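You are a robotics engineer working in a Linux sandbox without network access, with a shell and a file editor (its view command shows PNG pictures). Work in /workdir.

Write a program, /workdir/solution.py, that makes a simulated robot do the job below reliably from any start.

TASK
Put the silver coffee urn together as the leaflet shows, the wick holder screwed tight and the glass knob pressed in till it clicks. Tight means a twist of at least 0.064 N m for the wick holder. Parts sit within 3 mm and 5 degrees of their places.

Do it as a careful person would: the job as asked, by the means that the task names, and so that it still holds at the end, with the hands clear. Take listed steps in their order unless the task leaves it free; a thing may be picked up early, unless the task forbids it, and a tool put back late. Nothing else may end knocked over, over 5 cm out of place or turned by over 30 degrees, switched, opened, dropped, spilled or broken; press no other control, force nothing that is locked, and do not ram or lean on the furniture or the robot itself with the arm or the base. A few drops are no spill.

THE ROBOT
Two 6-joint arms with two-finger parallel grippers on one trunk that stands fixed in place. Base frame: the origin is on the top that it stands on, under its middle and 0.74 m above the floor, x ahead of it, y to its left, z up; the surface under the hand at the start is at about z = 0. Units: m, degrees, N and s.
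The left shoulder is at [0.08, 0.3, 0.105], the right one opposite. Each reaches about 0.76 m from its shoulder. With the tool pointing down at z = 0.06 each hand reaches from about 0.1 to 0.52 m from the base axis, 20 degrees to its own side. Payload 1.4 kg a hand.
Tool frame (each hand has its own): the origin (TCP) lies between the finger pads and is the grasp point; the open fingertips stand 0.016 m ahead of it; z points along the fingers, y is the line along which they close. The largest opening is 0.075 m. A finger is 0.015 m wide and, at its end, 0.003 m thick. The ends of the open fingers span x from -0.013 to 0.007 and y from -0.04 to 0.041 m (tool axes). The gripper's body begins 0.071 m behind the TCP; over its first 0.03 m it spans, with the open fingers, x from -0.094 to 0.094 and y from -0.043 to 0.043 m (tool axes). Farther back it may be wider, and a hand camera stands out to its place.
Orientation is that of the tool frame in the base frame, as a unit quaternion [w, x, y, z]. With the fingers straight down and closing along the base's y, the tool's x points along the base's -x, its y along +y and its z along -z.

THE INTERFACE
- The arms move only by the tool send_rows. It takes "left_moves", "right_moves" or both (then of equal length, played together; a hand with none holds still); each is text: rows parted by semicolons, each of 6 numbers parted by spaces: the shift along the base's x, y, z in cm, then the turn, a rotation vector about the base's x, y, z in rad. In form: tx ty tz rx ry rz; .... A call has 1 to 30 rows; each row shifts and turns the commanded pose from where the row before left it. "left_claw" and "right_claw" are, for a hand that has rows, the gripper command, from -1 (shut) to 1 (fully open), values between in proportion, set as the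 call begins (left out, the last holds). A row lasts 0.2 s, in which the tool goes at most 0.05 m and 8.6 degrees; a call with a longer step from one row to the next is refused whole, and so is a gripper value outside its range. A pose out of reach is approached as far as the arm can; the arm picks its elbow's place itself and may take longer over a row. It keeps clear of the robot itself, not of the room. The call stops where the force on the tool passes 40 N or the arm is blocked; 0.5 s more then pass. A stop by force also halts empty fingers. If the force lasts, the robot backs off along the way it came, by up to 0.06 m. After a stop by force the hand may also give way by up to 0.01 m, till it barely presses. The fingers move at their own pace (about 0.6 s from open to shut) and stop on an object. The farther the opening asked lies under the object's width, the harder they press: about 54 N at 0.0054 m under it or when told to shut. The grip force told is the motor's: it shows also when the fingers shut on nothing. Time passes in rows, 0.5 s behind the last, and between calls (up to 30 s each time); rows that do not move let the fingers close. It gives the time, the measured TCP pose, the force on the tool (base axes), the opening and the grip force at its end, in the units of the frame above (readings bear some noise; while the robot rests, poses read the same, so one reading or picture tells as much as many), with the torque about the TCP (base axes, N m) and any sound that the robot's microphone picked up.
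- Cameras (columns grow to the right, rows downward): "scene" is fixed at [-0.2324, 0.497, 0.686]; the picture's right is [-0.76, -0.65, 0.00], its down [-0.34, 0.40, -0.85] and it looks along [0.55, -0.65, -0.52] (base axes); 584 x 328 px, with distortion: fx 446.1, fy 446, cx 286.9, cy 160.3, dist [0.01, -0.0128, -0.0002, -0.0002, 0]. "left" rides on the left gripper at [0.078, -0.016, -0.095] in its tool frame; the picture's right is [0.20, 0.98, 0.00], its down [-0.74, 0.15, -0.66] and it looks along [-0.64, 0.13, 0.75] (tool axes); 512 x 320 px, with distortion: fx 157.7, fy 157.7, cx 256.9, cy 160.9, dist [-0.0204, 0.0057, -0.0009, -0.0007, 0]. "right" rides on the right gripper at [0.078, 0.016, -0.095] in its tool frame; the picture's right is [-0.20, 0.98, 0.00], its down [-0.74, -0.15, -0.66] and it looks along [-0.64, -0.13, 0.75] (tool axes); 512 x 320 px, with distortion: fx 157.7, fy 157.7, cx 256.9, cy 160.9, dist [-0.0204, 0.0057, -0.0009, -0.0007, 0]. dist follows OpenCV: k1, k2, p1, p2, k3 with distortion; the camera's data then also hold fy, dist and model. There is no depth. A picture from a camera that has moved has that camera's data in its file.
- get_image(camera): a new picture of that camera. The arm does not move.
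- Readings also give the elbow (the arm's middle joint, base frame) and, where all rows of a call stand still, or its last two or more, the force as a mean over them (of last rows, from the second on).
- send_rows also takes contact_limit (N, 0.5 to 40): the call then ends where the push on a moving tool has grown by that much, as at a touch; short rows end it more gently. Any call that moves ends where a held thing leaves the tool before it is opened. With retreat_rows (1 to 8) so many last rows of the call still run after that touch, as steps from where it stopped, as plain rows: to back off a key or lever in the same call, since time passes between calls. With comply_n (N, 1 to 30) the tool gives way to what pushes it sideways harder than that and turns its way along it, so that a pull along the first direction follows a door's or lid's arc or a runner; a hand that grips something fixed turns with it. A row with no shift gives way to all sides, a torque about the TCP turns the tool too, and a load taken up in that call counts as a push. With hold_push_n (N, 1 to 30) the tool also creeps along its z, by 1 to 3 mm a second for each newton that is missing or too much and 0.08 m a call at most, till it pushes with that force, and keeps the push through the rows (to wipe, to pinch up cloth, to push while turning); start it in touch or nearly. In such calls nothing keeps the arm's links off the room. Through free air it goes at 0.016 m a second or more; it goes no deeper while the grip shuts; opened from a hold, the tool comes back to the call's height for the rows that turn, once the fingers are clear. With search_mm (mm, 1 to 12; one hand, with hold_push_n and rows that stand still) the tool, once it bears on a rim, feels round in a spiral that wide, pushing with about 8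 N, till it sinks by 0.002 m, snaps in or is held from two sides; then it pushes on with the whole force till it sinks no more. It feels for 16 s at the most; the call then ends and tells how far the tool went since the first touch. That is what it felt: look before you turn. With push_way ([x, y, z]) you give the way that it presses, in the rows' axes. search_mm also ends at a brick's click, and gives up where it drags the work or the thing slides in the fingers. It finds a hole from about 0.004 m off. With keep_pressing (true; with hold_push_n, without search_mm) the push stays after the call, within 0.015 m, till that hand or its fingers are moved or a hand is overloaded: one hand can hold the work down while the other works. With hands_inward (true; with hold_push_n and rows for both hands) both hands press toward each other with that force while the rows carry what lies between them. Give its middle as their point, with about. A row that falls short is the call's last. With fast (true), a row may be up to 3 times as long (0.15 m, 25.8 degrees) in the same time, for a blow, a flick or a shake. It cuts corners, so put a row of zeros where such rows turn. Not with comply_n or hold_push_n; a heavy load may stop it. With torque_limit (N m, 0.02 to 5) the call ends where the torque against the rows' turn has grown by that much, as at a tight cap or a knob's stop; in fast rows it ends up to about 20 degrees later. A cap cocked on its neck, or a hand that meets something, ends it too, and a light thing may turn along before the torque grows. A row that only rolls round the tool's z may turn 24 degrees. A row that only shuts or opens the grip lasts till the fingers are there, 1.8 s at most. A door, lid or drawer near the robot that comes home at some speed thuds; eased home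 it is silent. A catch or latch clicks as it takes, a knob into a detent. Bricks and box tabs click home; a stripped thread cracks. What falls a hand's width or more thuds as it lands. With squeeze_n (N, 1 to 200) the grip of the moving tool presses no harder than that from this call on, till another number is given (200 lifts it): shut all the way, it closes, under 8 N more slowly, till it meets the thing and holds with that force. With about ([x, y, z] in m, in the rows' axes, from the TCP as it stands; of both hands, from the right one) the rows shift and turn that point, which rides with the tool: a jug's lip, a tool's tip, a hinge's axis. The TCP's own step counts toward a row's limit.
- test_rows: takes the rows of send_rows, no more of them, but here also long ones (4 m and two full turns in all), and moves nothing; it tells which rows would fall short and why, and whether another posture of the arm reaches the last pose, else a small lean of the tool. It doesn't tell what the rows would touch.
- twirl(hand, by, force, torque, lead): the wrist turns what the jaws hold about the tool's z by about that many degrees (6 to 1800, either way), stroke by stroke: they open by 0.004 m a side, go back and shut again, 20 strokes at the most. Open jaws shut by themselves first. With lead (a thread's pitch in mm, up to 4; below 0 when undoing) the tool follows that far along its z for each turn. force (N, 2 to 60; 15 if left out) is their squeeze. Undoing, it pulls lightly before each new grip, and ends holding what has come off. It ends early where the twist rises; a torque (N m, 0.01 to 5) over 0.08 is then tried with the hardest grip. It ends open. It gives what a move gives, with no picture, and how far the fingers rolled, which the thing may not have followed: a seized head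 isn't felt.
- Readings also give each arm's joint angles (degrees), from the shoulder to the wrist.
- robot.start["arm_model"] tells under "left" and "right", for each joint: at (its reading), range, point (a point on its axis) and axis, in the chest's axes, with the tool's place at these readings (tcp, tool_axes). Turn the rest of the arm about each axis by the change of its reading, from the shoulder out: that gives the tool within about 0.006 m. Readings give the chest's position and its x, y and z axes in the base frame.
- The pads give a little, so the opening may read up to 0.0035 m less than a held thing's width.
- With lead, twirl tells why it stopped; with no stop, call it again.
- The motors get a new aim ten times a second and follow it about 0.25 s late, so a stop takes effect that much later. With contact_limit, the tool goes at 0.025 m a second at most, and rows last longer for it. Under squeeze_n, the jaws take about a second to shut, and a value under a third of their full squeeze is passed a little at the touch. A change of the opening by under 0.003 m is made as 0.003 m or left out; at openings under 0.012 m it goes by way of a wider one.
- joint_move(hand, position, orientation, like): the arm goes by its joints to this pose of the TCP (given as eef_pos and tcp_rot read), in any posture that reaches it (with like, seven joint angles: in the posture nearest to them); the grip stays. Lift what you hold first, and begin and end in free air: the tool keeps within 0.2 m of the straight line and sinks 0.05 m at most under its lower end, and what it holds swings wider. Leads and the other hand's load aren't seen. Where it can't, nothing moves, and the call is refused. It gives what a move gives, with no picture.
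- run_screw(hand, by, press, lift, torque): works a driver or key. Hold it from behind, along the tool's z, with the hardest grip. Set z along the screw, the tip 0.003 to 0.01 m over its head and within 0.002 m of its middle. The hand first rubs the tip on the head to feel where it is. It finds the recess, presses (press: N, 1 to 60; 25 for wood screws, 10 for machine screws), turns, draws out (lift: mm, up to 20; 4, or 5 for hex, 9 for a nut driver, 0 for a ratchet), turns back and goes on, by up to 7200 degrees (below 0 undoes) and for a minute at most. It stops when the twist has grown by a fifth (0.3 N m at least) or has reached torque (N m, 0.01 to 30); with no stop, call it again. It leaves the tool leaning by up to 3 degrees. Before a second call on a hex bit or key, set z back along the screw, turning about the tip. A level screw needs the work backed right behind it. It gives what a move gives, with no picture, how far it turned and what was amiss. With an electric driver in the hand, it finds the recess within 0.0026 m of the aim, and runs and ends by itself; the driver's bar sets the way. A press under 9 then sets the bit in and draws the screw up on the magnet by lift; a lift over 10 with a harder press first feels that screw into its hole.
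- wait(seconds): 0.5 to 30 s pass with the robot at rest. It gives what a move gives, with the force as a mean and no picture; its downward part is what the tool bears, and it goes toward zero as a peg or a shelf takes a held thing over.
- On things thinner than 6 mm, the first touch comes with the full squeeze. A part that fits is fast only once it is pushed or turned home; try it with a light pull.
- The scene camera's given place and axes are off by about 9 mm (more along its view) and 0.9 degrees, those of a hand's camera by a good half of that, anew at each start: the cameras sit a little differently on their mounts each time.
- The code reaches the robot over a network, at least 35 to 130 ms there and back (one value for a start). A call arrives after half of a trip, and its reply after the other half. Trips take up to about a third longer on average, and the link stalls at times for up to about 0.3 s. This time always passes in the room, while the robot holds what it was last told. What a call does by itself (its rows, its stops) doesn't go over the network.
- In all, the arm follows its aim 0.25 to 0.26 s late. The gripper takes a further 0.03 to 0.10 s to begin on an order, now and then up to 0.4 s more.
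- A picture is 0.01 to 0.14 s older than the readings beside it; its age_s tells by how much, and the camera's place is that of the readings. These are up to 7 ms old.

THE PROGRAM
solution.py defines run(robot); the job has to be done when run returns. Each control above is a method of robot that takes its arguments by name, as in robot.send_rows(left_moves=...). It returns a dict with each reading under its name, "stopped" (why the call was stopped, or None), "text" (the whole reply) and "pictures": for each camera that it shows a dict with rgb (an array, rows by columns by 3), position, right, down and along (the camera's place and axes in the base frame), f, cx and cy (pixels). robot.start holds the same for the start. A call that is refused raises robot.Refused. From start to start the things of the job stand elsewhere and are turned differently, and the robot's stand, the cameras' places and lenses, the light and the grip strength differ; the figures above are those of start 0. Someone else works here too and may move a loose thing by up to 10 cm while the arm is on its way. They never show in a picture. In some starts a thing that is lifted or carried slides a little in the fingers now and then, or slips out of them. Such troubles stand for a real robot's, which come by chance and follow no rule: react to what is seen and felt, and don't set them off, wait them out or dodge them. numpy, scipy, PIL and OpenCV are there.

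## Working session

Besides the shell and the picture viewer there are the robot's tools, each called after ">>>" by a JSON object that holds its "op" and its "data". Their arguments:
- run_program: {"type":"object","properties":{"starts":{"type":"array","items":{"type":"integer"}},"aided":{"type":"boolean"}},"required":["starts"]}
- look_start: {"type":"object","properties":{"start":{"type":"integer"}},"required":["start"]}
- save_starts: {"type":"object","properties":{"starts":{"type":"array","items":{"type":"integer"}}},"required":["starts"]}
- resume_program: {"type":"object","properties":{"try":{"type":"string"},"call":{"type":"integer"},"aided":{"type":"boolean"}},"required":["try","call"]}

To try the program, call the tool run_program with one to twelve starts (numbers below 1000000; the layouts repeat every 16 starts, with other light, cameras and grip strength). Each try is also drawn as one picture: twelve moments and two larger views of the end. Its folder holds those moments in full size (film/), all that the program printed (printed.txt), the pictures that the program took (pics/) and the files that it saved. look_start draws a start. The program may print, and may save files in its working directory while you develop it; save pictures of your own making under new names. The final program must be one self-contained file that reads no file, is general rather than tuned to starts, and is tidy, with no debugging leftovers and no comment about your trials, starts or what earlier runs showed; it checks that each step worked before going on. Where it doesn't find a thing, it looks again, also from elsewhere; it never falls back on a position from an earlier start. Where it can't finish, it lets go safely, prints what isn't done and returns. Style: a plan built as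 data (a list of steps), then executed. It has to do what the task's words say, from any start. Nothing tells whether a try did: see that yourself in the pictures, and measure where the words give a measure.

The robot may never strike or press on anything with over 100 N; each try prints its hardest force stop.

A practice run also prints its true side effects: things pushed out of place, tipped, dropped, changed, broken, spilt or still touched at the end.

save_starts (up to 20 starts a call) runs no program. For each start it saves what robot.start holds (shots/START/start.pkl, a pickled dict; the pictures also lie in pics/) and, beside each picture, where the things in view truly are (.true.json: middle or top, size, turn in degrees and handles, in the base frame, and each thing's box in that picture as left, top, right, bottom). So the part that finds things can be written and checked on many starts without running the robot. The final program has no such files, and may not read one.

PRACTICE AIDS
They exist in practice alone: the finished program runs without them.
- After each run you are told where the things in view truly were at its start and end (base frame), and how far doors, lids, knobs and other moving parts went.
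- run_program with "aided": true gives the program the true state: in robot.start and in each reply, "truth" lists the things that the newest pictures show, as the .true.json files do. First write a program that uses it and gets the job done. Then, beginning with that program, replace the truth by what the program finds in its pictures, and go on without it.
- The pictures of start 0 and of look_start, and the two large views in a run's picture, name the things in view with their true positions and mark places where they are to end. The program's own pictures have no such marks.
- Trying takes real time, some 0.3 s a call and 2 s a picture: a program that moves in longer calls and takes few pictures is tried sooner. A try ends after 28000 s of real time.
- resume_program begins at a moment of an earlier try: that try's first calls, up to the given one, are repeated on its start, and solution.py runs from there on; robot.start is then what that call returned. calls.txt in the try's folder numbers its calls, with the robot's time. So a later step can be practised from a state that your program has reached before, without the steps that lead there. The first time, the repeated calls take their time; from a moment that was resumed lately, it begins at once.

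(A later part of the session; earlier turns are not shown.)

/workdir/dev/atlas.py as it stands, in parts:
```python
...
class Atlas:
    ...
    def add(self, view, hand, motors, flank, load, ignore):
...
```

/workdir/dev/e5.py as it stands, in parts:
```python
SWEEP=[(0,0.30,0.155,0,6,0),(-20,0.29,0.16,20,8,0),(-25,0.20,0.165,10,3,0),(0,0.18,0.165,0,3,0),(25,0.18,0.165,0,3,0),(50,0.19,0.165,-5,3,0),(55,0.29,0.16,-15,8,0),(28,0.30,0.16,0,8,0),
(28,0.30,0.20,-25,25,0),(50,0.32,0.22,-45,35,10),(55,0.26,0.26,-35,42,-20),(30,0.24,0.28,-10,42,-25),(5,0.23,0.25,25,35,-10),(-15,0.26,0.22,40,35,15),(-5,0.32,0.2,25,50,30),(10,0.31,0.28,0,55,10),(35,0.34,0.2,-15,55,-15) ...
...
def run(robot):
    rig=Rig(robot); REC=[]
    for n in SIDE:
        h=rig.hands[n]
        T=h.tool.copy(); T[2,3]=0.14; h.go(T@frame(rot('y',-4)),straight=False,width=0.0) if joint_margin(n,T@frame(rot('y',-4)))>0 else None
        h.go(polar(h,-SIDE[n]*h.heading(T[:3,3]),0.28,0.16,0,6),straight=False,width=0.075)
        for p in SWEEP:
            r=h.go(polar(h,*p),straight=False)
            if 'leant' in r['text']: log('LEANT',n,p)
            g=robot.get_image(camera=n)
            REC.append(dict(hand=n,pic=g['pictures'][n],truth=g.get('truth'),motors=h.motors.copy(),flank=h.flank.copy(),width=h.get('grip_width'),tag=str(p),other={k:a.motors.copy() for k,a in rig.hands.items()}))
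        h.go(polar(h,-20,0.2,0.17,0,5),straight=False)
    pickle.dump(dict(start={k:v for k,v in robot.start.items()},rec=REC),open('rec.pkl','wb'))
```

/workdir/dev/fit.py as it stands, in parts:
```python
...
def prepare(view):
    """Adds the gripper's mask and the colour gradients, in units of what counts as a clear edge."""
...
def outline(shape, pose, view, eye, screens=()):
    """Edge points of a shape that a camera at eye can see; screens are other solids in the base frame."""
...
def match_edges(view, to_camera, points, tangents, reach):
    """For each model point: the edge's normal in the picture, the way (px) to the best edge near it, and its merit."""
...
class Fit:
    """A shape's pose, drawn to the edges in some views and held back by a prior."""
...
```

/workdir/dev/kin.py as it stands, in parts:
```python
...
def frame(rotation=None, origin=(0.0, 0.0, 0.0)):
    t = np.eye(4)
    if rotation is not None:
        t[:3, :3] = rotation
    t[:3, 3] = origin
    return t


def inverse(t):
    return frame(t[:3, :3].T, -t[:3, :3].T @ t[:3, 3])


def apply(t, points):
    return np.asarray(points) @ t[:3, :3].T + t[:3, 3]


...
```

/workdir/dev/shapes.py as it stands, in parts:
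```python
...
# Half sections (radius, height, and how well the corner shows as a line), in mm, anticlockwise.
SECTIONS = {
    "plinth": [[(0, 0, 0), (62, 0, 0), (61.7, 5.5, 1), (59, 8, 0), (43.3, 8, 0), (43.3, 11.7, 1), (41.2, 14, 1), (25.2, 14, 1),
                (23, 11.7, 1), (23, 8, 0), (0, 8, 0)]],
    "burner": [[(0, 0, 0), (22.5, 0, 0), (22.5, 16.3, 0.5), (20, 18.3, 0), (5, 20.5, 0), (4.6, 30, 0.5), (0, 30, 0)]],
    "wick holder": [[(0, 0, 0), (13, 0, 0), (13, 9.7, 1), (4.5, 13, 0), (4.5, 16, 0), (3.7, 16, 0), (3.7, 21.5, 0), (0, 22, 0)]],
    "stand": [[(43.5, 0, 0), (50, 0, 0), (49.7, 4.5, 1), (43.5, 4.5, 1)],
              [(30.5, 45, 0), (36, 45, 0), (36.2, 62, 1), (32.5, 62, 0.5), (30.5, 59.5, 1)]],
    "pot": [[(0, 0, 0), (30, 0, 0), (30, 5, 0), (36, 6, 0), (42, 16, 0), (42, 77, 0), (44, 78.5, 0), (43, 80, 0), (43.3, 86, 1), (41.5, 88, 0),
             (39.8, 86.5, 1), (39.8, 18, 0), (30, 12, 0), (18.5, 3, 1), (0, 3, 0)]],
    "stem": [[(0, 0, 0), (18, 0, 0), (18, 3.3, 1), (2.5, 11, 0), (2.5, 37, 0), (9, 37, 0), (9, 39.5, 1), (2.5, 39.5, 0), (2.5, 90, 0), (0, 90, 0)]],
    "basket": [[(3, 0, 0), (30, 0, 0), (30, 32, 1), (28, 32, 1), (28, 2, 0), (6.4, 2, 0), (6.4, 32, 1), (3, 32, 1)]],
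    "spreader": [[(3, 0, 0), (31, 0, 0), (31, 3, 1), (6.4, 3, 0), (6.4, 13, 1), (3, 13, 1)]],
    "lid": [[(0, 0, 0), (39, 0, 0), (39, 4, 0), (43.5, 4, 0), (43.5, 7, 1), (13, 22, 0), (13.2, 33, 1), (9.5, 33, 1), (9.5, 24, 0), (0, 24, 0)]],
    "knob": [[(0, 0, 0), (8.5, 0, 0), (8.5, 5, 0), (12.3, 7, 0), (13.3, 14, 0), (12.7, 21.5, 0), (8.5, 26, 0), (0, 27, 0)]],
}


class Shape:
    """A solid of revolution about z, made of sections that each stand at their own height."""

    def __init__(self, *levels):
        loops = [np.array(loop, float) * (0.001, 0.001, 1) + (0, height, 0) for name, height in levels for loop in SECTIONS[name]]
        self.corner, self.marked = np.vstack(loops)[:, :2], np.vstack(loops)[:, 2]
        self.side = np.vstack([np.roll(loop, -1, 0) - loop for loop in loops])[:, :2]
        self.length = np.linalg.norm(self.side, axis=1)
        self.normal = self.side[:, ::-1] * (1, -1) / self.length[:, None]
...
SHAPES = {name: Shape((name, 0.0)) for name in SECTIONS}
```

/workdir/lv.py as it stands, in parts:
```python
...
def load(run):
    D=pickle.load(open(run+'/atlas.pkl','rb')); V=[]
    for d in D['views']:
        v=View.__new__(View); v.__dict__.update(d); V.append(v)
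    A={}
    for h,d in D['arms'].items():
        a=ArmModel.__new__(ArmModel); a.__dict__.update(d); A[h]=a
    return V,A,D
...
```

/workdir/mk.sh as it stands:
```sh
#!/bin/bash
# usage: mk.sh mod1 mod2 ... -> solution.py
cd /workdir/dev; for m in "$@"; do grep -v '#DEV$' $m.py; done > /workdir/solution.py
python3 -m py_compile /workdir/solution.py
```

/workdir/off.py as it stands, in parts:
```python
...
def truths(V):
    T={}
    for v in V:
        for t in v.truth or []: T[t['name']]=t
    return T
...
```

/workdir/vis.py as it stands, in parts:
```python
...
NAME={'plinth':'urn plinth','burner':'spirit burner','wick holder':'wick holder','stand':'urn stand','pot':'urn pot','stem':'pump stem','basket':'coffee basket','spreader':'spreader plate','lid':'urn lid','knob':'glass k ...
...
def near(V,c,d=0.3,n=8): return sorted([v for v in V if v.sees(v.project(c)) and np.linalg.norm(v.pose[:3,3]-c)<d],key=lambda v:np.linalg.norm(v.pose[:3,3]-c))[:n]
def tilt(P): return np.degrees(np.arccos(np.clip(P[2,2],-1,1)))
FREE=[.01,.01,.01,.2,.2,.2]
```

View /workdir/v/a.png

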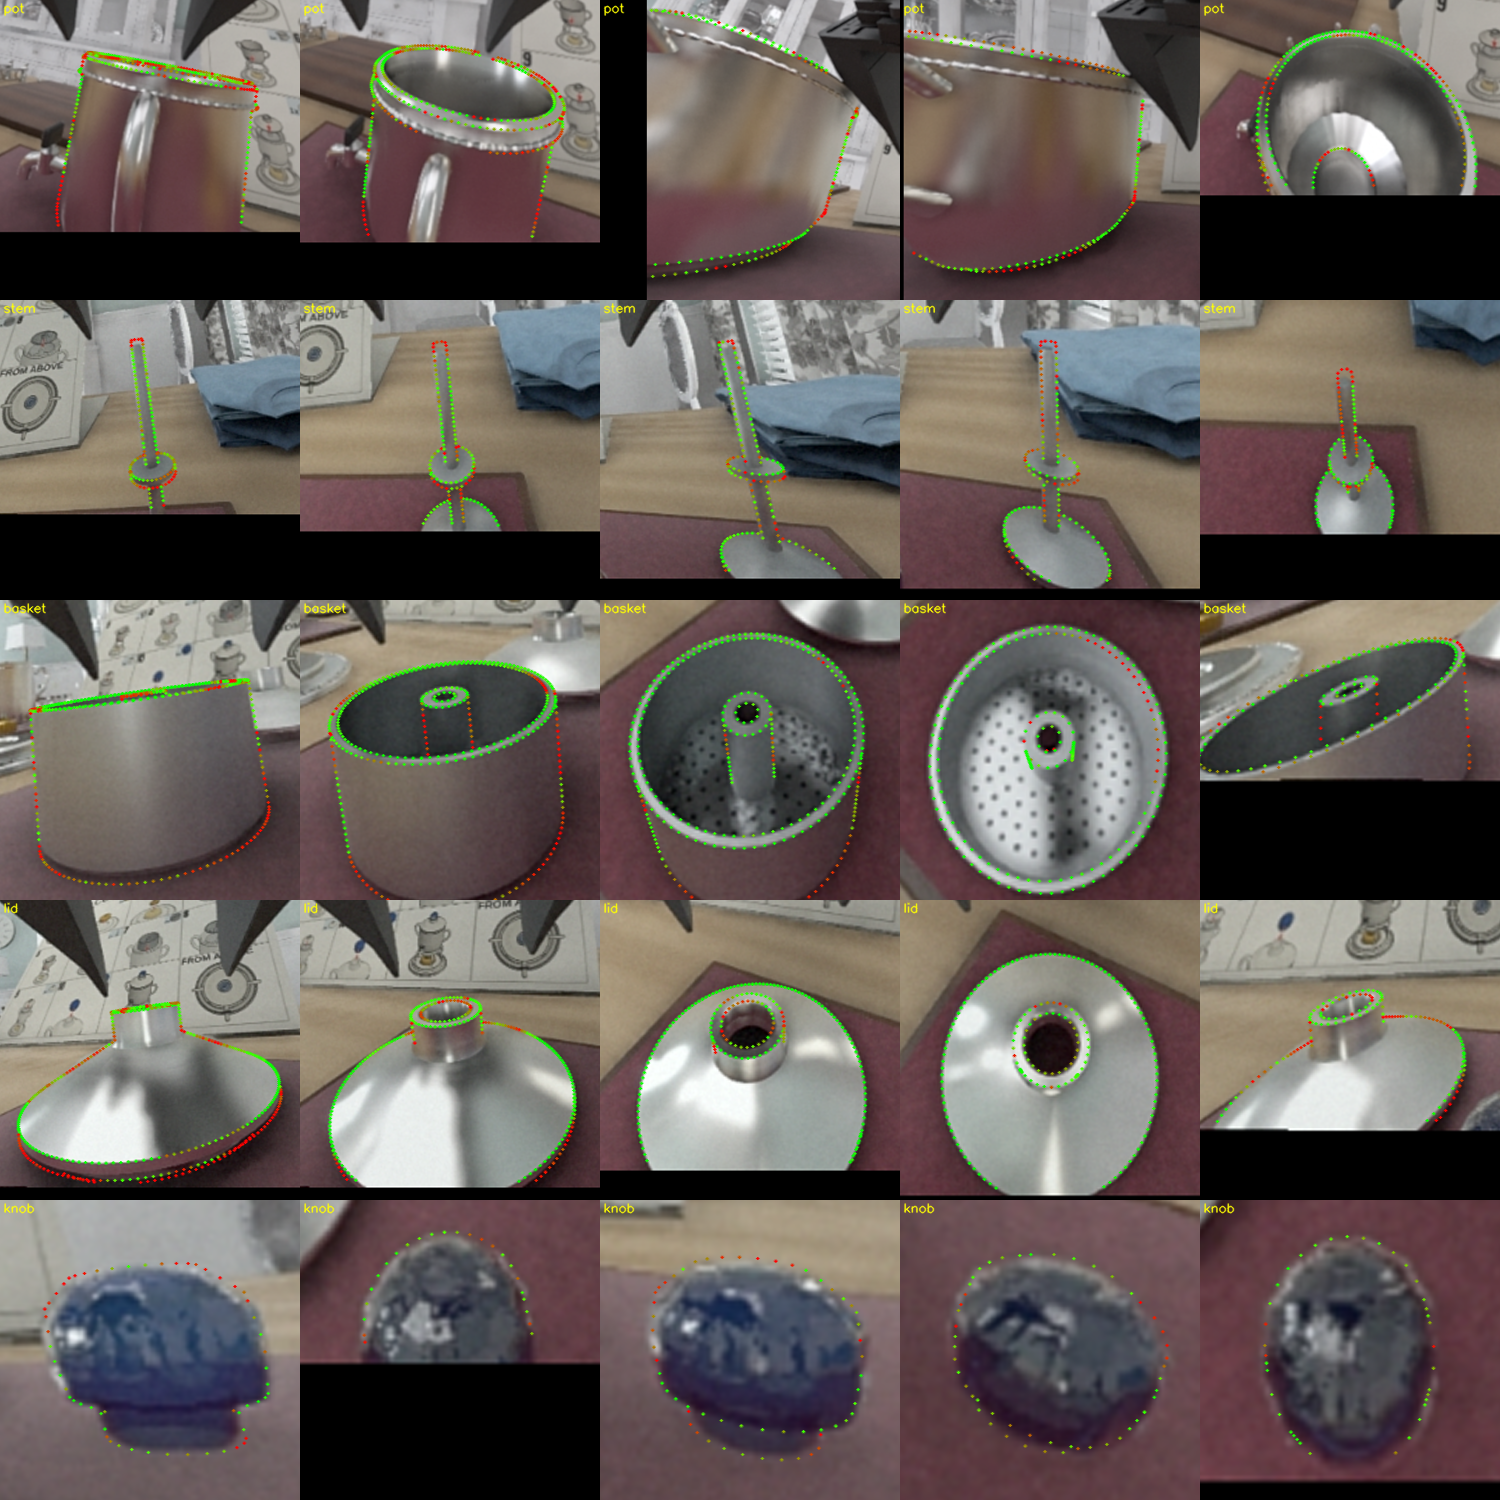

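View /workdir/v/b.png

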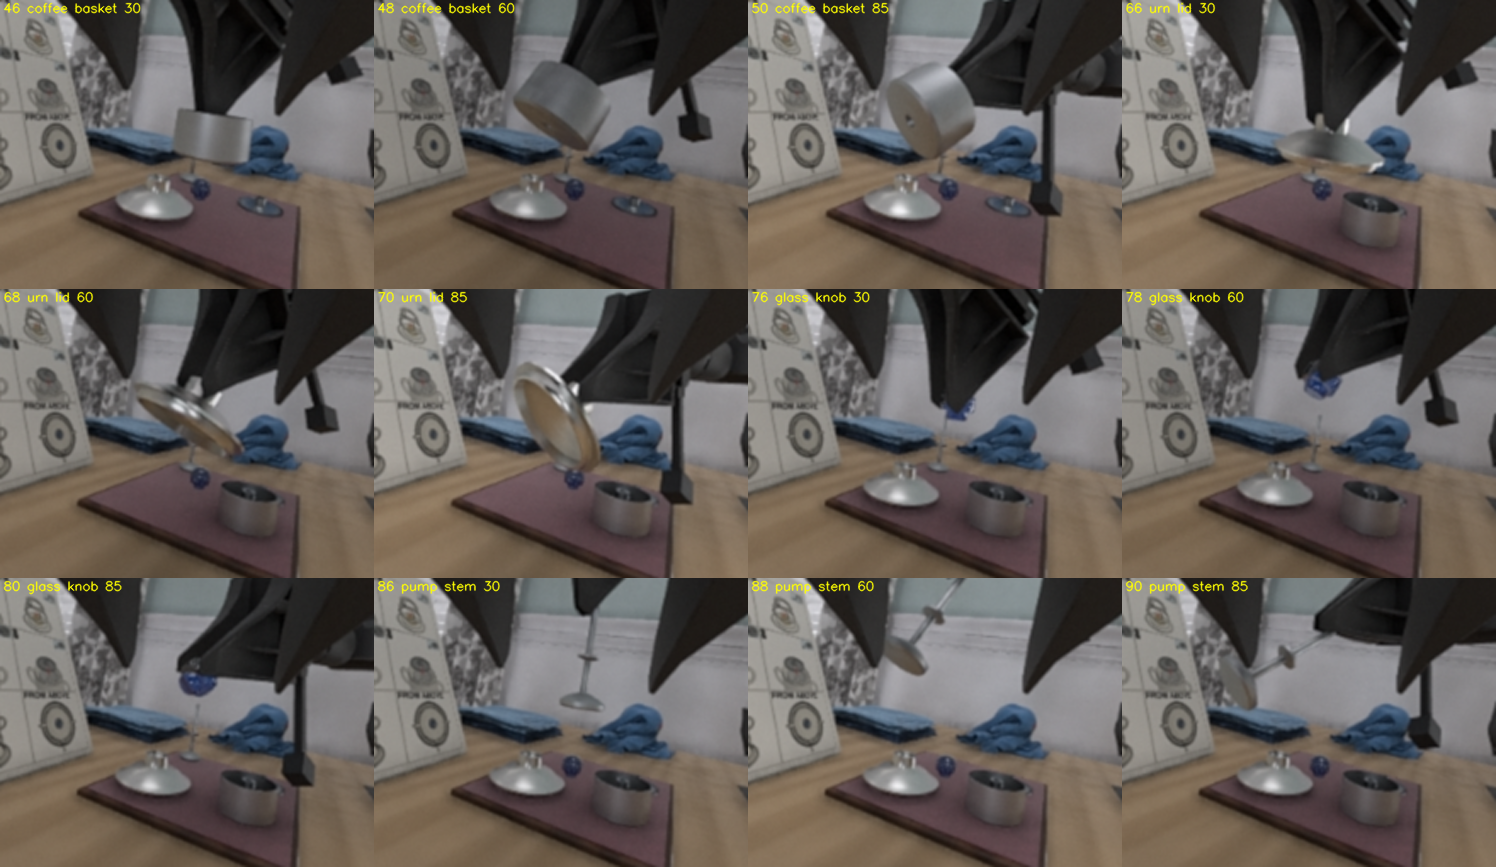

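```bash
cd /workdir && python3 - <<'E'
s=open('dev/shapes.py').read()
s=s.replace("[(30.5, 45, 0), (36, 45, 0), (36.2, 62, 1)","[(30.5, 49, 0), (36, 49, 0), (36.2, 62, 1)")
s=s.replace("(3.7, 21.5, 0), (0, 22, 0)","(3.7, 20.7, 0), (0, 21, 0)").replace("(2.5, 90, 0), (0, 90, 0)","(2.5, 87, 0), (1.2, 89.5, 0), (0, 89.5, 0)")
s=s.replace("(36, 6, 0), (42, 16, 0), (42, 77, 0)","(35, 5, 0), (41, 22, 0), (42, 77, 0)")
open('dev/shapes.py','w').write(s)
E
cat > tune.py <<'E'
from vis import *
import shapes,itertools
def tune(n,sets,rounds=6,sig=0.0006):
    """sets: list of [pose, views, held, screens]"""
    L0=[np.array(l,float) for l in SECTIONS[n]]; X0=np.vstack(L0)[:,:2]*1e-3; X=X0.copy(); nxt=np.concatenate([np.roll(b,-1) for b in np.split(np.arange(len(X)),np.cumsum([len(l) for l in L0])[:-1])])
    for it in range(rounds):
        k=0;new=[]
        for l in L0: m=l.copy(); m[:,:2]=X[k:k+len(l)]*1e3; k+=len(l); new.append([tuple(r) for r in m])
        SECTIONS[n]=new; sh=SHAPES[n]=Shape((n,0.)); N=2*len(X); H=np.eye(N)/sig**2; g=-(X-X0).ravel()/sig**2; sc=[]; hit=np.zeros(len(X));cnt=np.zeros(len(X))
        H[2*np.flatnonzero(X0[:,0]==0),2*np.flatnonzero(X0[:,0]==0)]=1e16
        for S in sets:
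            f=Fit(sh,S[0],S[1],FREE,held=S[2],screens=S[3],reaches=(1.5,1,.8)); S[0]=f.pose; sc.append(f.score); A=np.zeros((N+6,N+6)); b=np.zeros(N+6); A[N:,N:]=np.diag(np.array(FREE)**-2.)
            for v in S[1]:
                eye=v.arm.mount if S[2] else v.pose; P,T,w=outline(sh,f.pose,v,eye,S[3])
                if len(P)<6: continue
                i,s,o=[a[outline.keep] for a in sh.source]; M=inverse(eye)@f.pose; nn,way,m=match_edges(v,M,P,T,1.5 if it<3 else 0.9); a=apply(M,P)
                sl=(np.column_stack([nn,-np.sum(nn*a[:,:2],1)/a[:,2]])*v.focal[0]/a[:,2:])@M[:3,:3]
                J=np.zeros((len(P),N+6)); r=np.arange(len(P)); d=np.column_stack([np.sum(sl[:,:2]*o,1),sl[:,2]])
                for c in (0,1): J[r,2*i+c]+=d[:,c]*(1-s); J[r,2*nxt[i]+c]+=d[:,c]*s
                J[:,N:]=np.hstack([sl,np.cross(P,sl)]); t=w*m*0.1; A+=J.T@(J*t[:,None]); b+=J.T@(t*way)
                np.add.at(hit,i[s==0],m[s==0]); np.add.at(cnt,i[s==0],1)
            K=A[:N,N:]@np.linalg.inv(A[N:,N:]); H+=A[:N,:N]-K@A[N:,:N]; g+=b[:N]-K@b[N:]
        X=X+np.linalg.solve(H,g).reshape(-1,2)
    sd=np.sqrt(np.diag(np.linalg.inv(H))).reshape(-1,2)*1e3
    print(n,'score',np.round(sc,2)); print('   ',' '.join('(%.1f,%.1f|%s)'%(x[0]*1e3,x[1]*1e3,'%.1f'%(h/c) if c>30 else '-') for x,h,c in zip(X,hit,cnt)))
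OFF={'003_start3':((-.0108,.0004,0),(-.009,.0004,0)),'007_start22':((.0075,.0015,-.005),(.008,.001,-.005))}
if __name__=='__main__':
    DS=[]
    for run,o in OFF.items():
        arms,V=pickle.load(open(f'runs/{run}/cal.pkl','rb')); [prepare(v) for v in V]; DS.append((V,truths(V),o))
    for n in SECTIONS:
        sets=[]
        for V,T,o in DS:
            t=T[NAME[n]]
            if t['tilt']>1: continue
            c=np.array(t['centre']); c+=o[int(c[1]<0)]; W=near(V,c,0.3,16); c[2]-=t['size'][2]/2
            if n=='pot': c[1]-=.0155
            sets.append([Fit(SHAPES[n],frame(None,c),W,FREE).pose,W,False,()]); sets[-1].append(c)
        tune(n,sets); print('    dz',[((S[0][:3,3]-S[4])*1000).round(1) for S in sets],[round(tilt(S[0]),1) for S in sets])
E
python3 tune.py | sed 's/np.float64//g;s/array//g'
```

```text
plinth score [0.59 0.6 ]
    (0.0,0.0|-) (60.6,0.3|0.5) (61.2,5.1|0.8) (59.2,8.2|0.5) (43.3,8.0|-) (43.3,11.7|0.6) (41.4,13.9|0.6) (25.1,14.0|0.7) (23.1,11.8|0.6) (23.0,8.0|-) (0.0,8.0|-)
    dz [([-0.3, -0.1, -0.3]), ([-0.2, -0.2, -1.5])] [(0.8), (0.8)]
burner score [0.54 0.59]
    (0.0,0.0|-) (22.4,-0.1|0.2) (22.2,16.4|0.7) (20.2,18.5|0.6) (5.1,20.5|-) (4.7,29.8|0.7) (0.0,30.0|-)
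    dz [([-0. , -0.2,  0.5]), ([-0.6,  0.9,  1.6])] [(0.1), (2.0)]
wick holder score [0.63 0.63]
    (0.0,0.0|-) (12.9,-0.4|0.4) (13.1,10.0|0.8) (4.5,13.0|-) (4.5,16.0|0.4) (3.8,16.0|-) (3.8,20.7|0.9) (-0.0,21.0|-)
    dz [([-0.2,  0.2, -0.2]), ([-0.5,  0. ,  0.6])] [(0.1), (1.8)]
stand score [0.6  0.66]
    (44.3,0.3|0.4) (49.4,0.1|0.5) (48.9,4.9|0.8) (43.8,5.2|0.8) (30.3,48.4|0.4) (35.3,49.0|0.6) (36.0,61.7|0.8) (31.9,61.8|0.6) (30.5,59.1|0.7)
    dz [([-0.5, -0.1,  0.8]), ([0.1, 0.6, 1.3])] [(0.5), (0.7)]
pot score [0.6  0.61]
    (0.0,0.0|-) (29.8,0.2|0.4) (30.0,5.0|-) (35.7,5.2|0.7) (41.4,21.9|0.4) (42.0,77.0|-) (43.5,78.3|0.7) (42.9,80.0|-) (42.8,86.7|0.7) (41.5,87.1|0.5) (39.7,86.6|0.8) (39.8,18.0|-) (30.0,12.0|-) (18.8,3.0|0.7) (0.0,3.0|-)
    dz [([-0.7, -0. , -0.5]), ([-1.5,  0.1, -0.5])] [(0.9), (1.5)]
stem score [0.65 0.69]
    (0.0,0.0|-) (17.3,0.7|0.9) (18.0,2.5|0.9) (2.6,11.0|-) (2.6,37.0|-) (8.4,37.3|0.6) (9.0,39.5|0.7) (2.7,39.5|-) (2.7,86.8|-) (1.1,89.4|-) (-0.0,89.5|-)
    dz [([0.1, 0.5, 0.8]), ([-0.1,  0.4,  0.9])] [(1.2), (1.4)]
basket score [0.66 0.57]
    (3.0,0.0|-) (29.6,-0.1|0.2) (30.0,31.9|0.7) (28.1,31.9|0.8) (28.0,2.0|-) (6.3,2.0|-) (6.5,32.1|0.8) (3.1,32.1|0.8)
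    dz [([-0.4, -0.1, -0. ]), ([-0.4,  1. ,  0.2])] [(1.0), (2.1)]
spreader score [0.85 0.79]
    (3.1,0.0|-) (30.8,0.1|0.9) (31.2,3.0|1.0) (6.4,3.0|-) (6.6,13.0|0.5) (3.0,13.0|1.0)
    dz [([ 0.1,  0.1, -0.6]), ([-0.1,  0. ,  0.3])] [(0.5), (0.8)]
lid score [0.7  0.87]
    (0.0,0.0|-) (38.7,0.2|0.4) (39.0,4.0|-) (43.0,4.3|0.6) (43.5,6.8|0.9) (13.1,22.2|-) (13.5,32.8|0.7) (9.9,32.7|0.7) (9.5,24.0|-) (0.0,24.0|-)
    dz [([-0.5,  0.4, -0.4]), ([-1.1,  0.3, -0.1])] [(0.8), (1.2)]
knob score [0.56]
    (0.0,0.0|-) (8.1,0.3|0.7) (8.5,5.0|-) (12.2,7.0|0.7) (13.3,14.0|0.6) (12.8,21.4|0.6) (8.5,25.8|0.5) (-0.0,26.9|-)
    dz [([ 0.7,  0.3, -1.8])] [(2.1)]
```

```bash
cd /workdir && python3 - <<'E'
s=open('dev/shapes.py').read()
a=s.index('SECTIONS = {'); b=s.index('class Shape')
s=s[:a]+'''SECTIONS = {
    "plinth": [[(0, 0, 0), (60.6, 0, 0), (61.3, 5.1, 1), (59.2, 8, 0), (43.3, 8, 0), (43.3, 11.8, 1), (41.4, 14, 1), (25.1, 14, 1),
                (23.1, 11.8, 1), (23, 8, 0), (0, 8, 0)]],
    "burner": [[(0, 0, 0), (22.4, 0, 0), (22.3, 16.6, 0.5), (20.2, 18.7, 0), (5, 20.7, 0), (4.7, 30, 0.5), (0, 30, 0)]],
    "wick holder": [[(0, 0, 0), (13, 0, 0), (13.1, 10, 1), (4.5, 13, 0), (4.5, 16, 0), (3.8, 16, 0), (3.8, 20.7, 0), (0, 21, 0)]],
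    "stand": [[(44.2, 0, 0), (49.4, 0, 0), (49, 5.3, 1), (43.8, 5.5, 1)],
              [(30.3, 49, 0), (35.4, 49.3, 0), (36, 62, 1), (32, 62, 0.5), (30.5, 59.5, 1)]],
    "pot": [[(0, 0, 0), (29.8, 0, 0), (30, 5, 0), (35.7, 5, 0), (41.4, 22, 0), (42, 77, 0), (43.5, 78.3, 0), (42.9, 80, 0),
             (42.9, 86.7, 1), (39.7, 86.6, 1), (39.8, 18, 0), (30, 12, 0), (18.8, 3, 1), (0, 3, 0)]],
    "stem": [[(0, 0, 0), (17.3, 0.7, 0), (18, 3, 1), (2.6, 11, 0), (2.6, 37.5, 0), (8.4, 37.8, 0), (9, 40, 1), (2.6, 40, 0),
              (2.6, 87, 0), (1.1, 90, 0), (0, 90, 0)]],
    "basket": [[(3, 0, 0), (29.7, 0, 0), (30, 32, 1), (28.1, 32, 1), (28, 2, 0), (6.4, 2, 0), (6.5, 32, 1), (3.1, 32, 1)]],
    "spreader": [[(3, 0, 0), (30.8, 0, 0), (31.1, 3, 1), (6.5, 3, 0), (6.5, 13, 1), (3, 13, 1)]],
    "lid": [[(0, 0, 0), (38.7, 0, 0), (39, 4, 0), (43, 4.2, 0), (43.5, 6.8, 1), (13.2, 22.2, 0), (13.4, 32.8, 1), (9.9, 32.8, 1),
             (9.5, 24, 0), (0, 24, 0)]],
    "knob": [[(0, 0, 0), (8.2, 0, 0), (8.5, 5, 0), (12.2, 6.5, 0), (13.3, 13, 0), (12.8, 20.4, 0), (8.5, 24.8, 0), (0, 26, 0)]],
}


'''+s[b:]
open('dev/shapes.py','w').write(s)
s=open('dev/e5.py').read()
s=s.replace("for p in SWEEP:","for p in SWEEP+([(-45,0.2,0.165,0,3,0),(-40,0.29,0.16,-10,8,0),(-65,0.29,0.16,20,8,0)] if n=='right' and robot.start['right_eef_pos'][1]<-0.5 else []):")
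open('dev/e5.py','w').write(s)
E
./mk.sh head kin atlas hand0 e5
```

```text
(no output)
```

>>> {"op": "run_program", "data": {"starts": [17,23,25,26,29,30], "aided": true}}

```text
start 17: the program ran to its end; ended at 95 s after 78 calls; force stops 0; side effects: none; picture: runs/008_start17/film.png
truly, at the start (base frame, m): urn plinth middle [0.328, 0.085, 0.007], turned 3.0 degrees; spirit burner middle [0.228, 0.255, 0.023], turned 95.0 degrees; urn stand middle [0.193, 0.436, 0.036], turned -33.0 degrees; urn pot middle [0.36, 0.336, 0.052], turned -180.0 degrees; pump stem middle [0.395, -0.173, 0.053], turned -54.0 degrees; coffee basket middle [0.258, -0.053, 0.024], turned -157.0 degrees; spreader plate middle [0.296, -0.251, 0.015], turned -16.0 degrees; urn lid middle [0.355, -0.085, 0.025], turned -90.0 degrees; wick holder middle [0.384, 0.244, 0.019], turned -62.0 degrees; glass knob middle [0.203, -0.239, 0.022], turned 139.0 degrees; pot board middle [0.305, 0.315, 0.004], turned -90.0 degrees; folded t-shirt middle [0.565, -0.36, 0.031], turned 91.0 degrees; folded t-shirt middle [0.555, -0.364, 0.01], turned 89.0 degrees; basket board middle [0.305, -0.145, 0.004], turned -90.0 degrees; sailboat t-shirt middle [0.296, -0.497, 0.032], its own corners (two of the hem, then the upper outer ends) [[0.3, -0.576, 0.001], [0.292, -0.504, 0.001], [0.394, -0.448, 0.001], [0.219, -0.552, 0.001]], the middle of its top edge [0.318, -0.413, 0.005], 21% lying open; napkin holder middle [0.558, 0.47, 0.011], turned -90.0 degrees
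truly, at the end (base frame, m): urn plinth middle [0.328, 0.085, 0.007], turned 3.0 degrees; spirit burner middle [0.228, 0.255, 0.023], turned 95.0 degrees; urn stand middle [0.193, 0.436, 0.036], turned -33.0 degrees; urn pot middle [0.36, 0.336, 0.052], turned -180.0 degrees; pump stem middle [0.395, -0.173, 0.053], turned -54.0 degrees; coffee basket middle [0.258, -0.053, 0.024], turned -157.0 degrees; spreader plate middle [0.296, -0.251, 0.015], turned -16.0 degrees; urn lid middle [0.355, -0.085, 0.025], turned -90.0 degrees; wick holder middle [0.384, 0.244, 0.019], turned -62.0 degrees; pot board middle [0.305, 0.315, 0.004], turned -90.0 degrees; sailboat t-shirt middle [0.296, -0.497, 0.032], its own corners (two of the hem, then the upper outer ends) [[0.3, -0.576, 0.001], [0.292, -0.504, 0.001], [0.394, -0.448, 0.001], [0.219, -0.552, 0.001]], the middle of its top edge [0.318, -0.413, 0.005], 21% lying open; basket board middle [0.305, -0.145, 0.004], turned -90.0 degrees; red napkin middle [0.315, 0.664, 0.022], its own corners [[0.302, 0.645, 0.001], [0.382, 0.598, 0.009], [0.361, 0.674, 0.041], [0.213, 0.762, 0.001]], 22% lying open; folded t-shirt middle [0.565, -0.36, 0.031], turned 91.0 degrees; folded t-shirt middle [0.555, -0.364, 0.01], turned 89.0 degrees; napkin holder middle [0.558, 0.47, 0.011], turned -90.0 degrees

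start 23: the program ran to its end; ended at 96 s after 78 calls; force stops 0; side effects: none; picture: runs/008_start23/film.png
truly, at the start (base frame, m): urn plinth middle [0.318, 0.09, 0.007], turned -166.0 degrees; spirit burner middle [0.189, 0.207, 0.02], turned 107.0 degrees; urn stand middle [0.255, 0.373, 0.039], turned -90.0 degrees; urn pot middle [0.36, 0.336, 0.052], turned -180.0 degrees; pump stem middle [0.36, -0.165, 0.053], turned 26.0 degrees; coffee basket middle [0.239, -0.052, 0.024], turned 159.0 degrees; spreader plate middle [0.204, -0.159, 0.015], turned -54.0 degrees; urn lid middle [0.343, -0.07, 0.025], turned 88.0 degrees; wick holder middle [0.358, 0.228, 0.019], turned -98.0 degrees; pot board middle [0.305, 0.315, 0.004], turned -90.0 degrees; folded t-shirt middle [0.565, -0.36, 0.031], turned 91.0 degrees; folded t-shirt middle [0.555, -0.364, 0.01], turned 89.0 degrees; basket board middle [0.305, -0.145, 0.004], turned -90.0 degrees; sailboat t-shirt middle [0.296, -0.497, 0.032], its own corners (two of the hem, then the upper outer ends) [[0.3, -0.576, 0.001], [0.292, -0.504, 0.001], [0.394, -0.448, 0.001], [0.219, -0.552, 0.001]], the middle of its top edge [0.318, -0.413, 0.005], 21% lying open; napkin holder middle [0.558, 0.47, 0.011], turned -90.0 degrees; urn leaflet middle [0.567, 0.052, 0.133], turned -90.0 degrees
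truly, at the end (base frame, m): urn plinth middle [0.318, 0.09, 0.007], turned -166.0 degrees; spirit burner middle [0.189, 0.207, 0.02], turned 107.0 degrees; urn stand middle [0.255, 0.373, 0.039], turned -90.0 degrees; urn pot middle [0.36, 0.336, 0.052], turned -180.0 degrees; pump stem middle [0.36, -0.165, 0.053], turned 26.0 degrees; coffee basket middle [0.239, -0.052, 0.024], turned 159.0 degrees; urn lid middle [0.343, -0.07, 0.025], turned 88.0 degrees; wick holder middle [0.358, 0.228, 0.019], turned -98.0 degrees; glass knob middle [0.296, -0.21, 0.022], turned 28.0 degrees; pot board middle [0.305, 0.315, 0.004], turned -90.0 degrees; sailboat t-shirt middle [0.296, -0.497, 0.032], its own corners (two of the hem, then the upper outer ends) [[0.3, -0.576, 0.001], [0.292, -0.504, 0.001], [0.394, -0.448, 0.001], [0.219, -0.552, 0.001]], the middle of its top edge [0.318, -0.413, 0.005], 21% lying open; basket board middle [0.305, -0.145, 0.004], turned -90.0 degrees; red napkin middle [0.315, 0.664, 0.022], its own corners [[0.302, 0.645, 0.001], [0.382, 0.598, 0.009], [0.361, 0.674, 0.041], [0.213, 0.762, 0.001]], 22% lying open; folded t-shirt middle [0.565, -0.36, 0.031], turned 91.0 degrees; folded t-shirt middle [0.555, -0.364, 0.01], turned 89.0 degrees; napkin holder middle [0.558, 0.47, 0.011], turned -90.0 degrees

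start 25: the program ran to its end; ended at 95 s after 78 calls; force stops 0; side effects: none; picture: runs/008_start25/film.png
truly, at the start (base frame, m): urn plinth middle [0.221, 0.087, 0.007], turned 144.0 degrees; spirit burner middle [0.248, 0.282, 0.023], turned -19.0 degrees; urn stand middle [0.19, 0.433, 0.036], turned -34.0 degrees; urn pot middle [0.36, 0.336, 0.052], turned -180.0 degrees; pump stem middle [0.328, -0.176, 0.053], turned 2.0 degrees; coffee basket middle [0.194, -0.06, 0.023], turned -46.0 degrees; spreader plate middle [0.337, -0.255, 0.015], turned -39.0 degrees; urn lid middle [0.355, -0.085, 0.025], turned -90.0 degrees; wick holder middle [0.306, 0.206, 0.019], turned 91.0 degrees; glass knob middle [0.258, -0.262, 0.022], turned -178.0 degrees; pot board middle [0.305, 0.315, 0.004], turned -90.0 degrees; folded t-shirt middle [0.565, -0.36, 0.031], turned 91.0 degrees; folded t-shirt middle [0.555, -0.364, 0.01], turned 89.0 degrees; basket board middle [0.305, -0.145, 0.004], turned -90.0 degrees; sailboat t-shirt middle [0.296, -0.497, 0.032], its own corners (two of the hem, then the upper outer ends) [[0.3, -0.576, 0.001], [0.292, -0.504, 0.001], [0.394, -0.448, 0.001], [0.219, -0.552, 0.001]], the middle of its top edge [0.318, -0.413, 0.005], 21% lying open; napkin holder middle [0.558, 0.47, 0.011], turned -90.0 degrees
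truly, at the end (base frame, m): urn plinth middle [0.221, 0.087, 0.007], turned 144.0 degrees; spirit burner middle [0.248, 0.282, 0.023], turned -19.0 degrees; urn stand middle [0.19, 0.433, 0.036], turned -34.0 degrees; urn pot middle [0.36, 0.336, 0.052], turned -180.0 degrees; pump stem middle [0.328, -0.176, 0.053], turned 2.0 degrees; spreader plate middle [0.337, -0.255, 0.015], turned -39.0 degrees; urn lid middle [0.355, -0.085, 0.025], turned -90.0 degrees; wick holder middle [0.306, 0.206, 0.019], turned 91.0 degrees; glass knob middle [0.258, -0.262, 0.022], turned -178.0 degrees; pot board middle [0.305, 0.315, 0.004], turned -90.0 degrees; sailboat t-shirt middle [0.296, -0.497, 0.032], its own corners (two of the hem, then the upper outer ends) [[0.3, -0.576, 0.001], [0.292, -0.504, 0.001], [0.394, -0.448, 0.001], [0.219, -0.552, 0.001]], the middle of its top edge [0.318, -0.413, 0.005], 21% lying open; basket board middle [0.305, -0.145, 0.004], turned -90.0 degrees; red napkin middle [0.315, 0.664, 0.022], its own corners [[0.302, 0.645, 0.001], [0.382, 0.598, 0.009], [0.361, 0.674, 0.041], [0.213, 0.762, 0.001]], 22% lying open; folded t-shirt middle [0.565, -0.36, 0.031], turned 91.0 degrees; folded t-shirt middle [0.555, -0.364, 0.01], turned 89.0 degrees; napkin holder middle [0.558, 0.47, 0.011], turned -90.0 degrees

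start 26: the program ran to its end; ended at 116 s after 84 calls; force stops 0; side effects: none; picture: runs/008_start26/film.png
truly, at the start (base frame, m): urn plinth middle [0.224, -0.343, 0.007], turned 86.0 degrees; spirit burner middle [0.204, -0.154, 0.023], turned -139.0 degrees; urn stand middle [0.22, -0.048, 0.039], turned -83.0 degrees; urn pot middle [0.329, -0.07, 0.052], turned -173.0 degrees; pump stem middle [0.371, -0.654, 0.053], turned 105.0 degrees; coffee basket middle [0.23, -0.479, 0.024], turned 5.0 degrees; spreader plate middle [0.245, -0.567, 0.015], turned -90.0 degrees; urn lid middle [0.346, -0.489, 0.025], turned 115.0 degrees; wick holder middle [0.332, -0.164, 0.019], turned 79.0 degrees; glass knob middle [0.241, -0.645, 0.022], turned -98.0 degrees; red napkin middle [0.315, 0.264, 0.022], its own corners [[0.302, 0.245, 0.001], [0.382, 0.198, 0.009], [0.361, 0.274, 0.041], [0.213, 0.362, 0.001]], 22% lying open; gallery rail middle [0.57, 0.316, 0.021], turned 0.0 degrees; gallery rail middle [0.57, 0.273, 0.021], turned 0.0 degrees; gallery rail middle [0.57, 0.359, 0.021], turned 0.0 degrees; gallery rail middle [0.57, 0.23, 0.021], turned 0.0 degrees; basket board middle [0.305, -0.545, 0.004], turned -90.0 degrees
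truly, at the end (base frame, m): urn plinth middle [0.224, -0.343, 0.007], turned 86.0 degrees; spirit burner middle [0.204, -0.154, 0.023], turned -139.0 degrees; urn stand middle [0.22, -0.048, 0.039], turned -83.0 degrees; urn pot middle [0.329, -0.07, 0.052], turned -173.0 degrees; pump stem middle [0.371, -0.654, 0.053], turned 105.0 degrees; coffee basket middle [0.23, -0.479, 0.024], turned 5.0 degrees; spreader plate middle [0.245, -0.567, 0.015], turned -90.0 degrees; urn lid middle [0.346, -0.489, 0.025], turned 115.0 degrees; wick holder middle [0.332, -0.164, 0.019], turned 79.0 degrees; glass knob middle [0.241, -0.645, 0.022], turned -98.0 degrees; red napkin middle [0.315, 0.264, 0.022], its own corners [[0.302, 0.245, 0.001], [0.382, 0.198, 0.009], [0.361, 0.274, 0.041], [0.213, 0.362, 0.001]], 22% lying open; basket board middle [0.305, -0.545, 0.004], turned -90.0 degrees; pot board middle [0.277, -0.099, 0.004], turned -83.0 degrees; urn leaflet middle [0.57, -0.313, 0.133], turned -81.0 degrees; gallery rail middle [0.57, 0.359, 0.021], turned 0.0 degrees; gallery rail middle [0.57, 0.316, 0.021], turned 0.0 degrees

start 29: the program ran to its end; ended at 96 s after 78 calls; force stops 0; side effects: none; picture: runs/008_start29/film.png
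truly, at the start (base frame, m): urn plinth middle [0.268, 0.09, 0.007], turned -8.0 degrees; spirit burner middle [0.152, 0.23, 0.023], turned 65.0 degrees; urn stand middle [0.205, 0.373, 0.039], turned -90.0 degrees; urn pot middle [0.31, 0.336, 0.052], turned -180.0 degrees; pump stem middle [0.167, -0.126, 0.053], turned -9.0 degrees; coffee basket middle [0.162, -0.051, 0.024], turned -63.0 degrees; spreader plate middle [0.144, -0.22, 0.014], turned -10.0 degrees; urn lid middle [0.276, -0.147, 0.025], turned 95.0 degrees; wick holder middle [0.298, 0.243, 0.019], turned -64.0 degrees; glass knob middle [0.272, -0.23, 0.022], turned -38.0 degrees; folded t-shirt middle [0.515, -0.36, 0.031], turned 91.0 degrees; folded t-shirt middle [0.505, -0.364, 0.01], turned 89.0 degrees; pot board middle [0.255, 0.315, 0.004], turned -90.0 degrees; napkin holder middle [0.508, 0.47, 0.011], turned -90.0 degrees; basket board middle [0.251, -0.154, 0.004], turned -88.0 degrees; sailboat t-shirt middle [0.246, -0.497, 0.032], its own corners (two of the hem, then the upper outer ends) [[0.25, -0.576, 0.001], [0.242, -0.504, 0.001], [0.344, -0.448, 0.001], [0.169, -0.552, 0.001]], the middle of its top edge [0.268, -0.413, 0.005], 21% lying open
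truly, at the end (base frame, m): urn plinth middle [0.268, 0.09, 0.007], turned -8.0 degrees; spirit burner middle [0.152, 0.23, 0.023], turned 65.0 degrees; urn stand middle [0.205, 0.373, 0.039], turned -90.0 degrees; urn pot middle [0.31, 0.336, 0.052], turned -180.0 degrees; pump stem middle [0.167, -0.126, 0.053], turned -9.0 degrees; coffee basket middle [0.162, -0.051, 0.024], turned -63.0 degrees; spreader plate middle [0.144, -0.22, 0.014], turned -10.0 degrees; urn lid middle [0.276, -0.147, 0.025], turned 95.0 degrees; wick holder middle [0.298, 0.243, 0.019], turned -64.0 degrees; glass knob middle [0.272, -0.23, 0.022], turned -38.0 degrees; pot board middle [0.255, 0.315, 0.004], turned -90.0 degrees; sailboat t-shirt middle [0.246, -0.497, 0.032], its own corners (two of the hem, then the upper outer ends) [[0.25, -0.576, 0.001], [0.242, -0.504, 0.001], [0.344, -0.448, 0.001], [0.169, -0.552, 0.001]], the middle of its top edge [0.268, -0.413, 0.005], 21% lying open; basket board middle [0.251, -0.154, 0.004], turned -88.0 degrees; folded t-shirt middle [0.515, -0.36, 0.031], turned 91.0 degrees; folded t-shirt middle [0.505, -0.364, 0.01], turned 89.0 degrees; napkin holder middle [0.508, 0.47, 0.011], turned -90.0 degrees

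start 30: the program ran to its end; ended at 95 s after 78 calls; force stops 0; side effects: none; picture: runs/008_start30/film.png
truly, at the start (base frame, m): urn plinth middle [0.267, 0.103, 0.007], turned -91.0 degrees; spirit burner middle [0.198, 0.213, 0.023], turned 25.0 degrees; urn stand middle [0.197, 0.36, 0.039], turned 96.0 degrees; urn pot middle [0.353, 0.341, 0.052], turned 179.0 degrees; coffee basket middle [0.188, -0.042, 0.022], turned 8.0 degrees; spreader plate middle [0.245, -0.167, 0.015], turned -90.0 degrees; urn lid middle [0.334, -0.059, 0.025], turned 162.0 degrees; wick holder middle [0.337, 0.209, 0.019], turned 138.0 degrees; glass knob middle [0.309, -0.165, 0.022], turned -51.0 degrees; pot board middle [0.297, 0.321, 0.004], turned -91.0 degrees; folded t-shirt middle [0.565, -0.36, 0.031], turned 91.0 degrees; folded t-shirt middle [0.555, -0.364, 0.01], turned 89.0 degrees; basket board middle [0.305, -0.145, 0.004], turned -90.0 degrees; sailboat t-shirt middle [0.296, -0.497, 0.032], its own corners (two of the hem, then the upper outer ends) [[0.3, -0.576, 0.001], [0.292, -0.504, 0.001], [0.394, -0.448, 0.001], [0.219, -0.552, 0.001]], the middle of its top edge [0.318, -0.413, 0.005], 21% lying open; urn leaflet middle [0.565, 0.102, 0.133], turned -85.0 degrees; napkin holder middle [0.558, 0.47, 0.011], turned -90.0 degrees
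truly, at the end (base frame, m): urn plinth middle [0.267, 0.103, 0.007], turned -91.0 degrees; spirit burner middle [0.198, 0.213, 0.023], turned 25.0 degrees; urn stand middle [0.197, 0.36, 0.039], turned 96.0 degrees; urn pot middle [0.353, 0.341, 0.052], turned 179.0 degrees; pump stem middle [0.227, -0.255, 0.053], turned -8.0 degrees; coffee basket middle [0.188, -0.042, 0.022], turned 8.0 degrees; spreader plate middle [0.245, -0.167, 0.015], turned -90.0 degrees; urn lid middle [0.334, -0.059, 0.025], turned 162.0 degrees; wick holder middle [0.337, 0.209, 0.019], turned 138.0 degrees; glass knob middle [0.309, -0.165, 0.022], turned -51.0 degrees; pot board middle [0.297, 0.321, 0.004], turned -91.0 degrees; sailboat t-shirt middle [0.296, -0.497, 0.032], its own corners (two of the hem, then the upper outer ends) [[0.3, -0.576, 0.001], [0.292, -0.504, 0.001], [0.394, -0.448, 0.001], [0.219, -0.552, 0.001]], the middle of its top edge [0.318, -0.413, 0.005], 21% lying open; basket board middle [0.305, -0.145, 0.004], turned -90.0 degrees; red napkin middle [0.315, 0.664, 0.022], its own corners [[0.302, 0.645, 0.001], [0.382, 0.598, 0.009], [0.361, 0.674, 0.041], [0.213, 0.762, 0.001]], 22% lying open; folded t-shirt middle [0.565, -0.36, 0.031], turned 91.0 degrees; folded t-shirt middle [0.555, -0.364, 0.01], turned 89.0 degrees
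```

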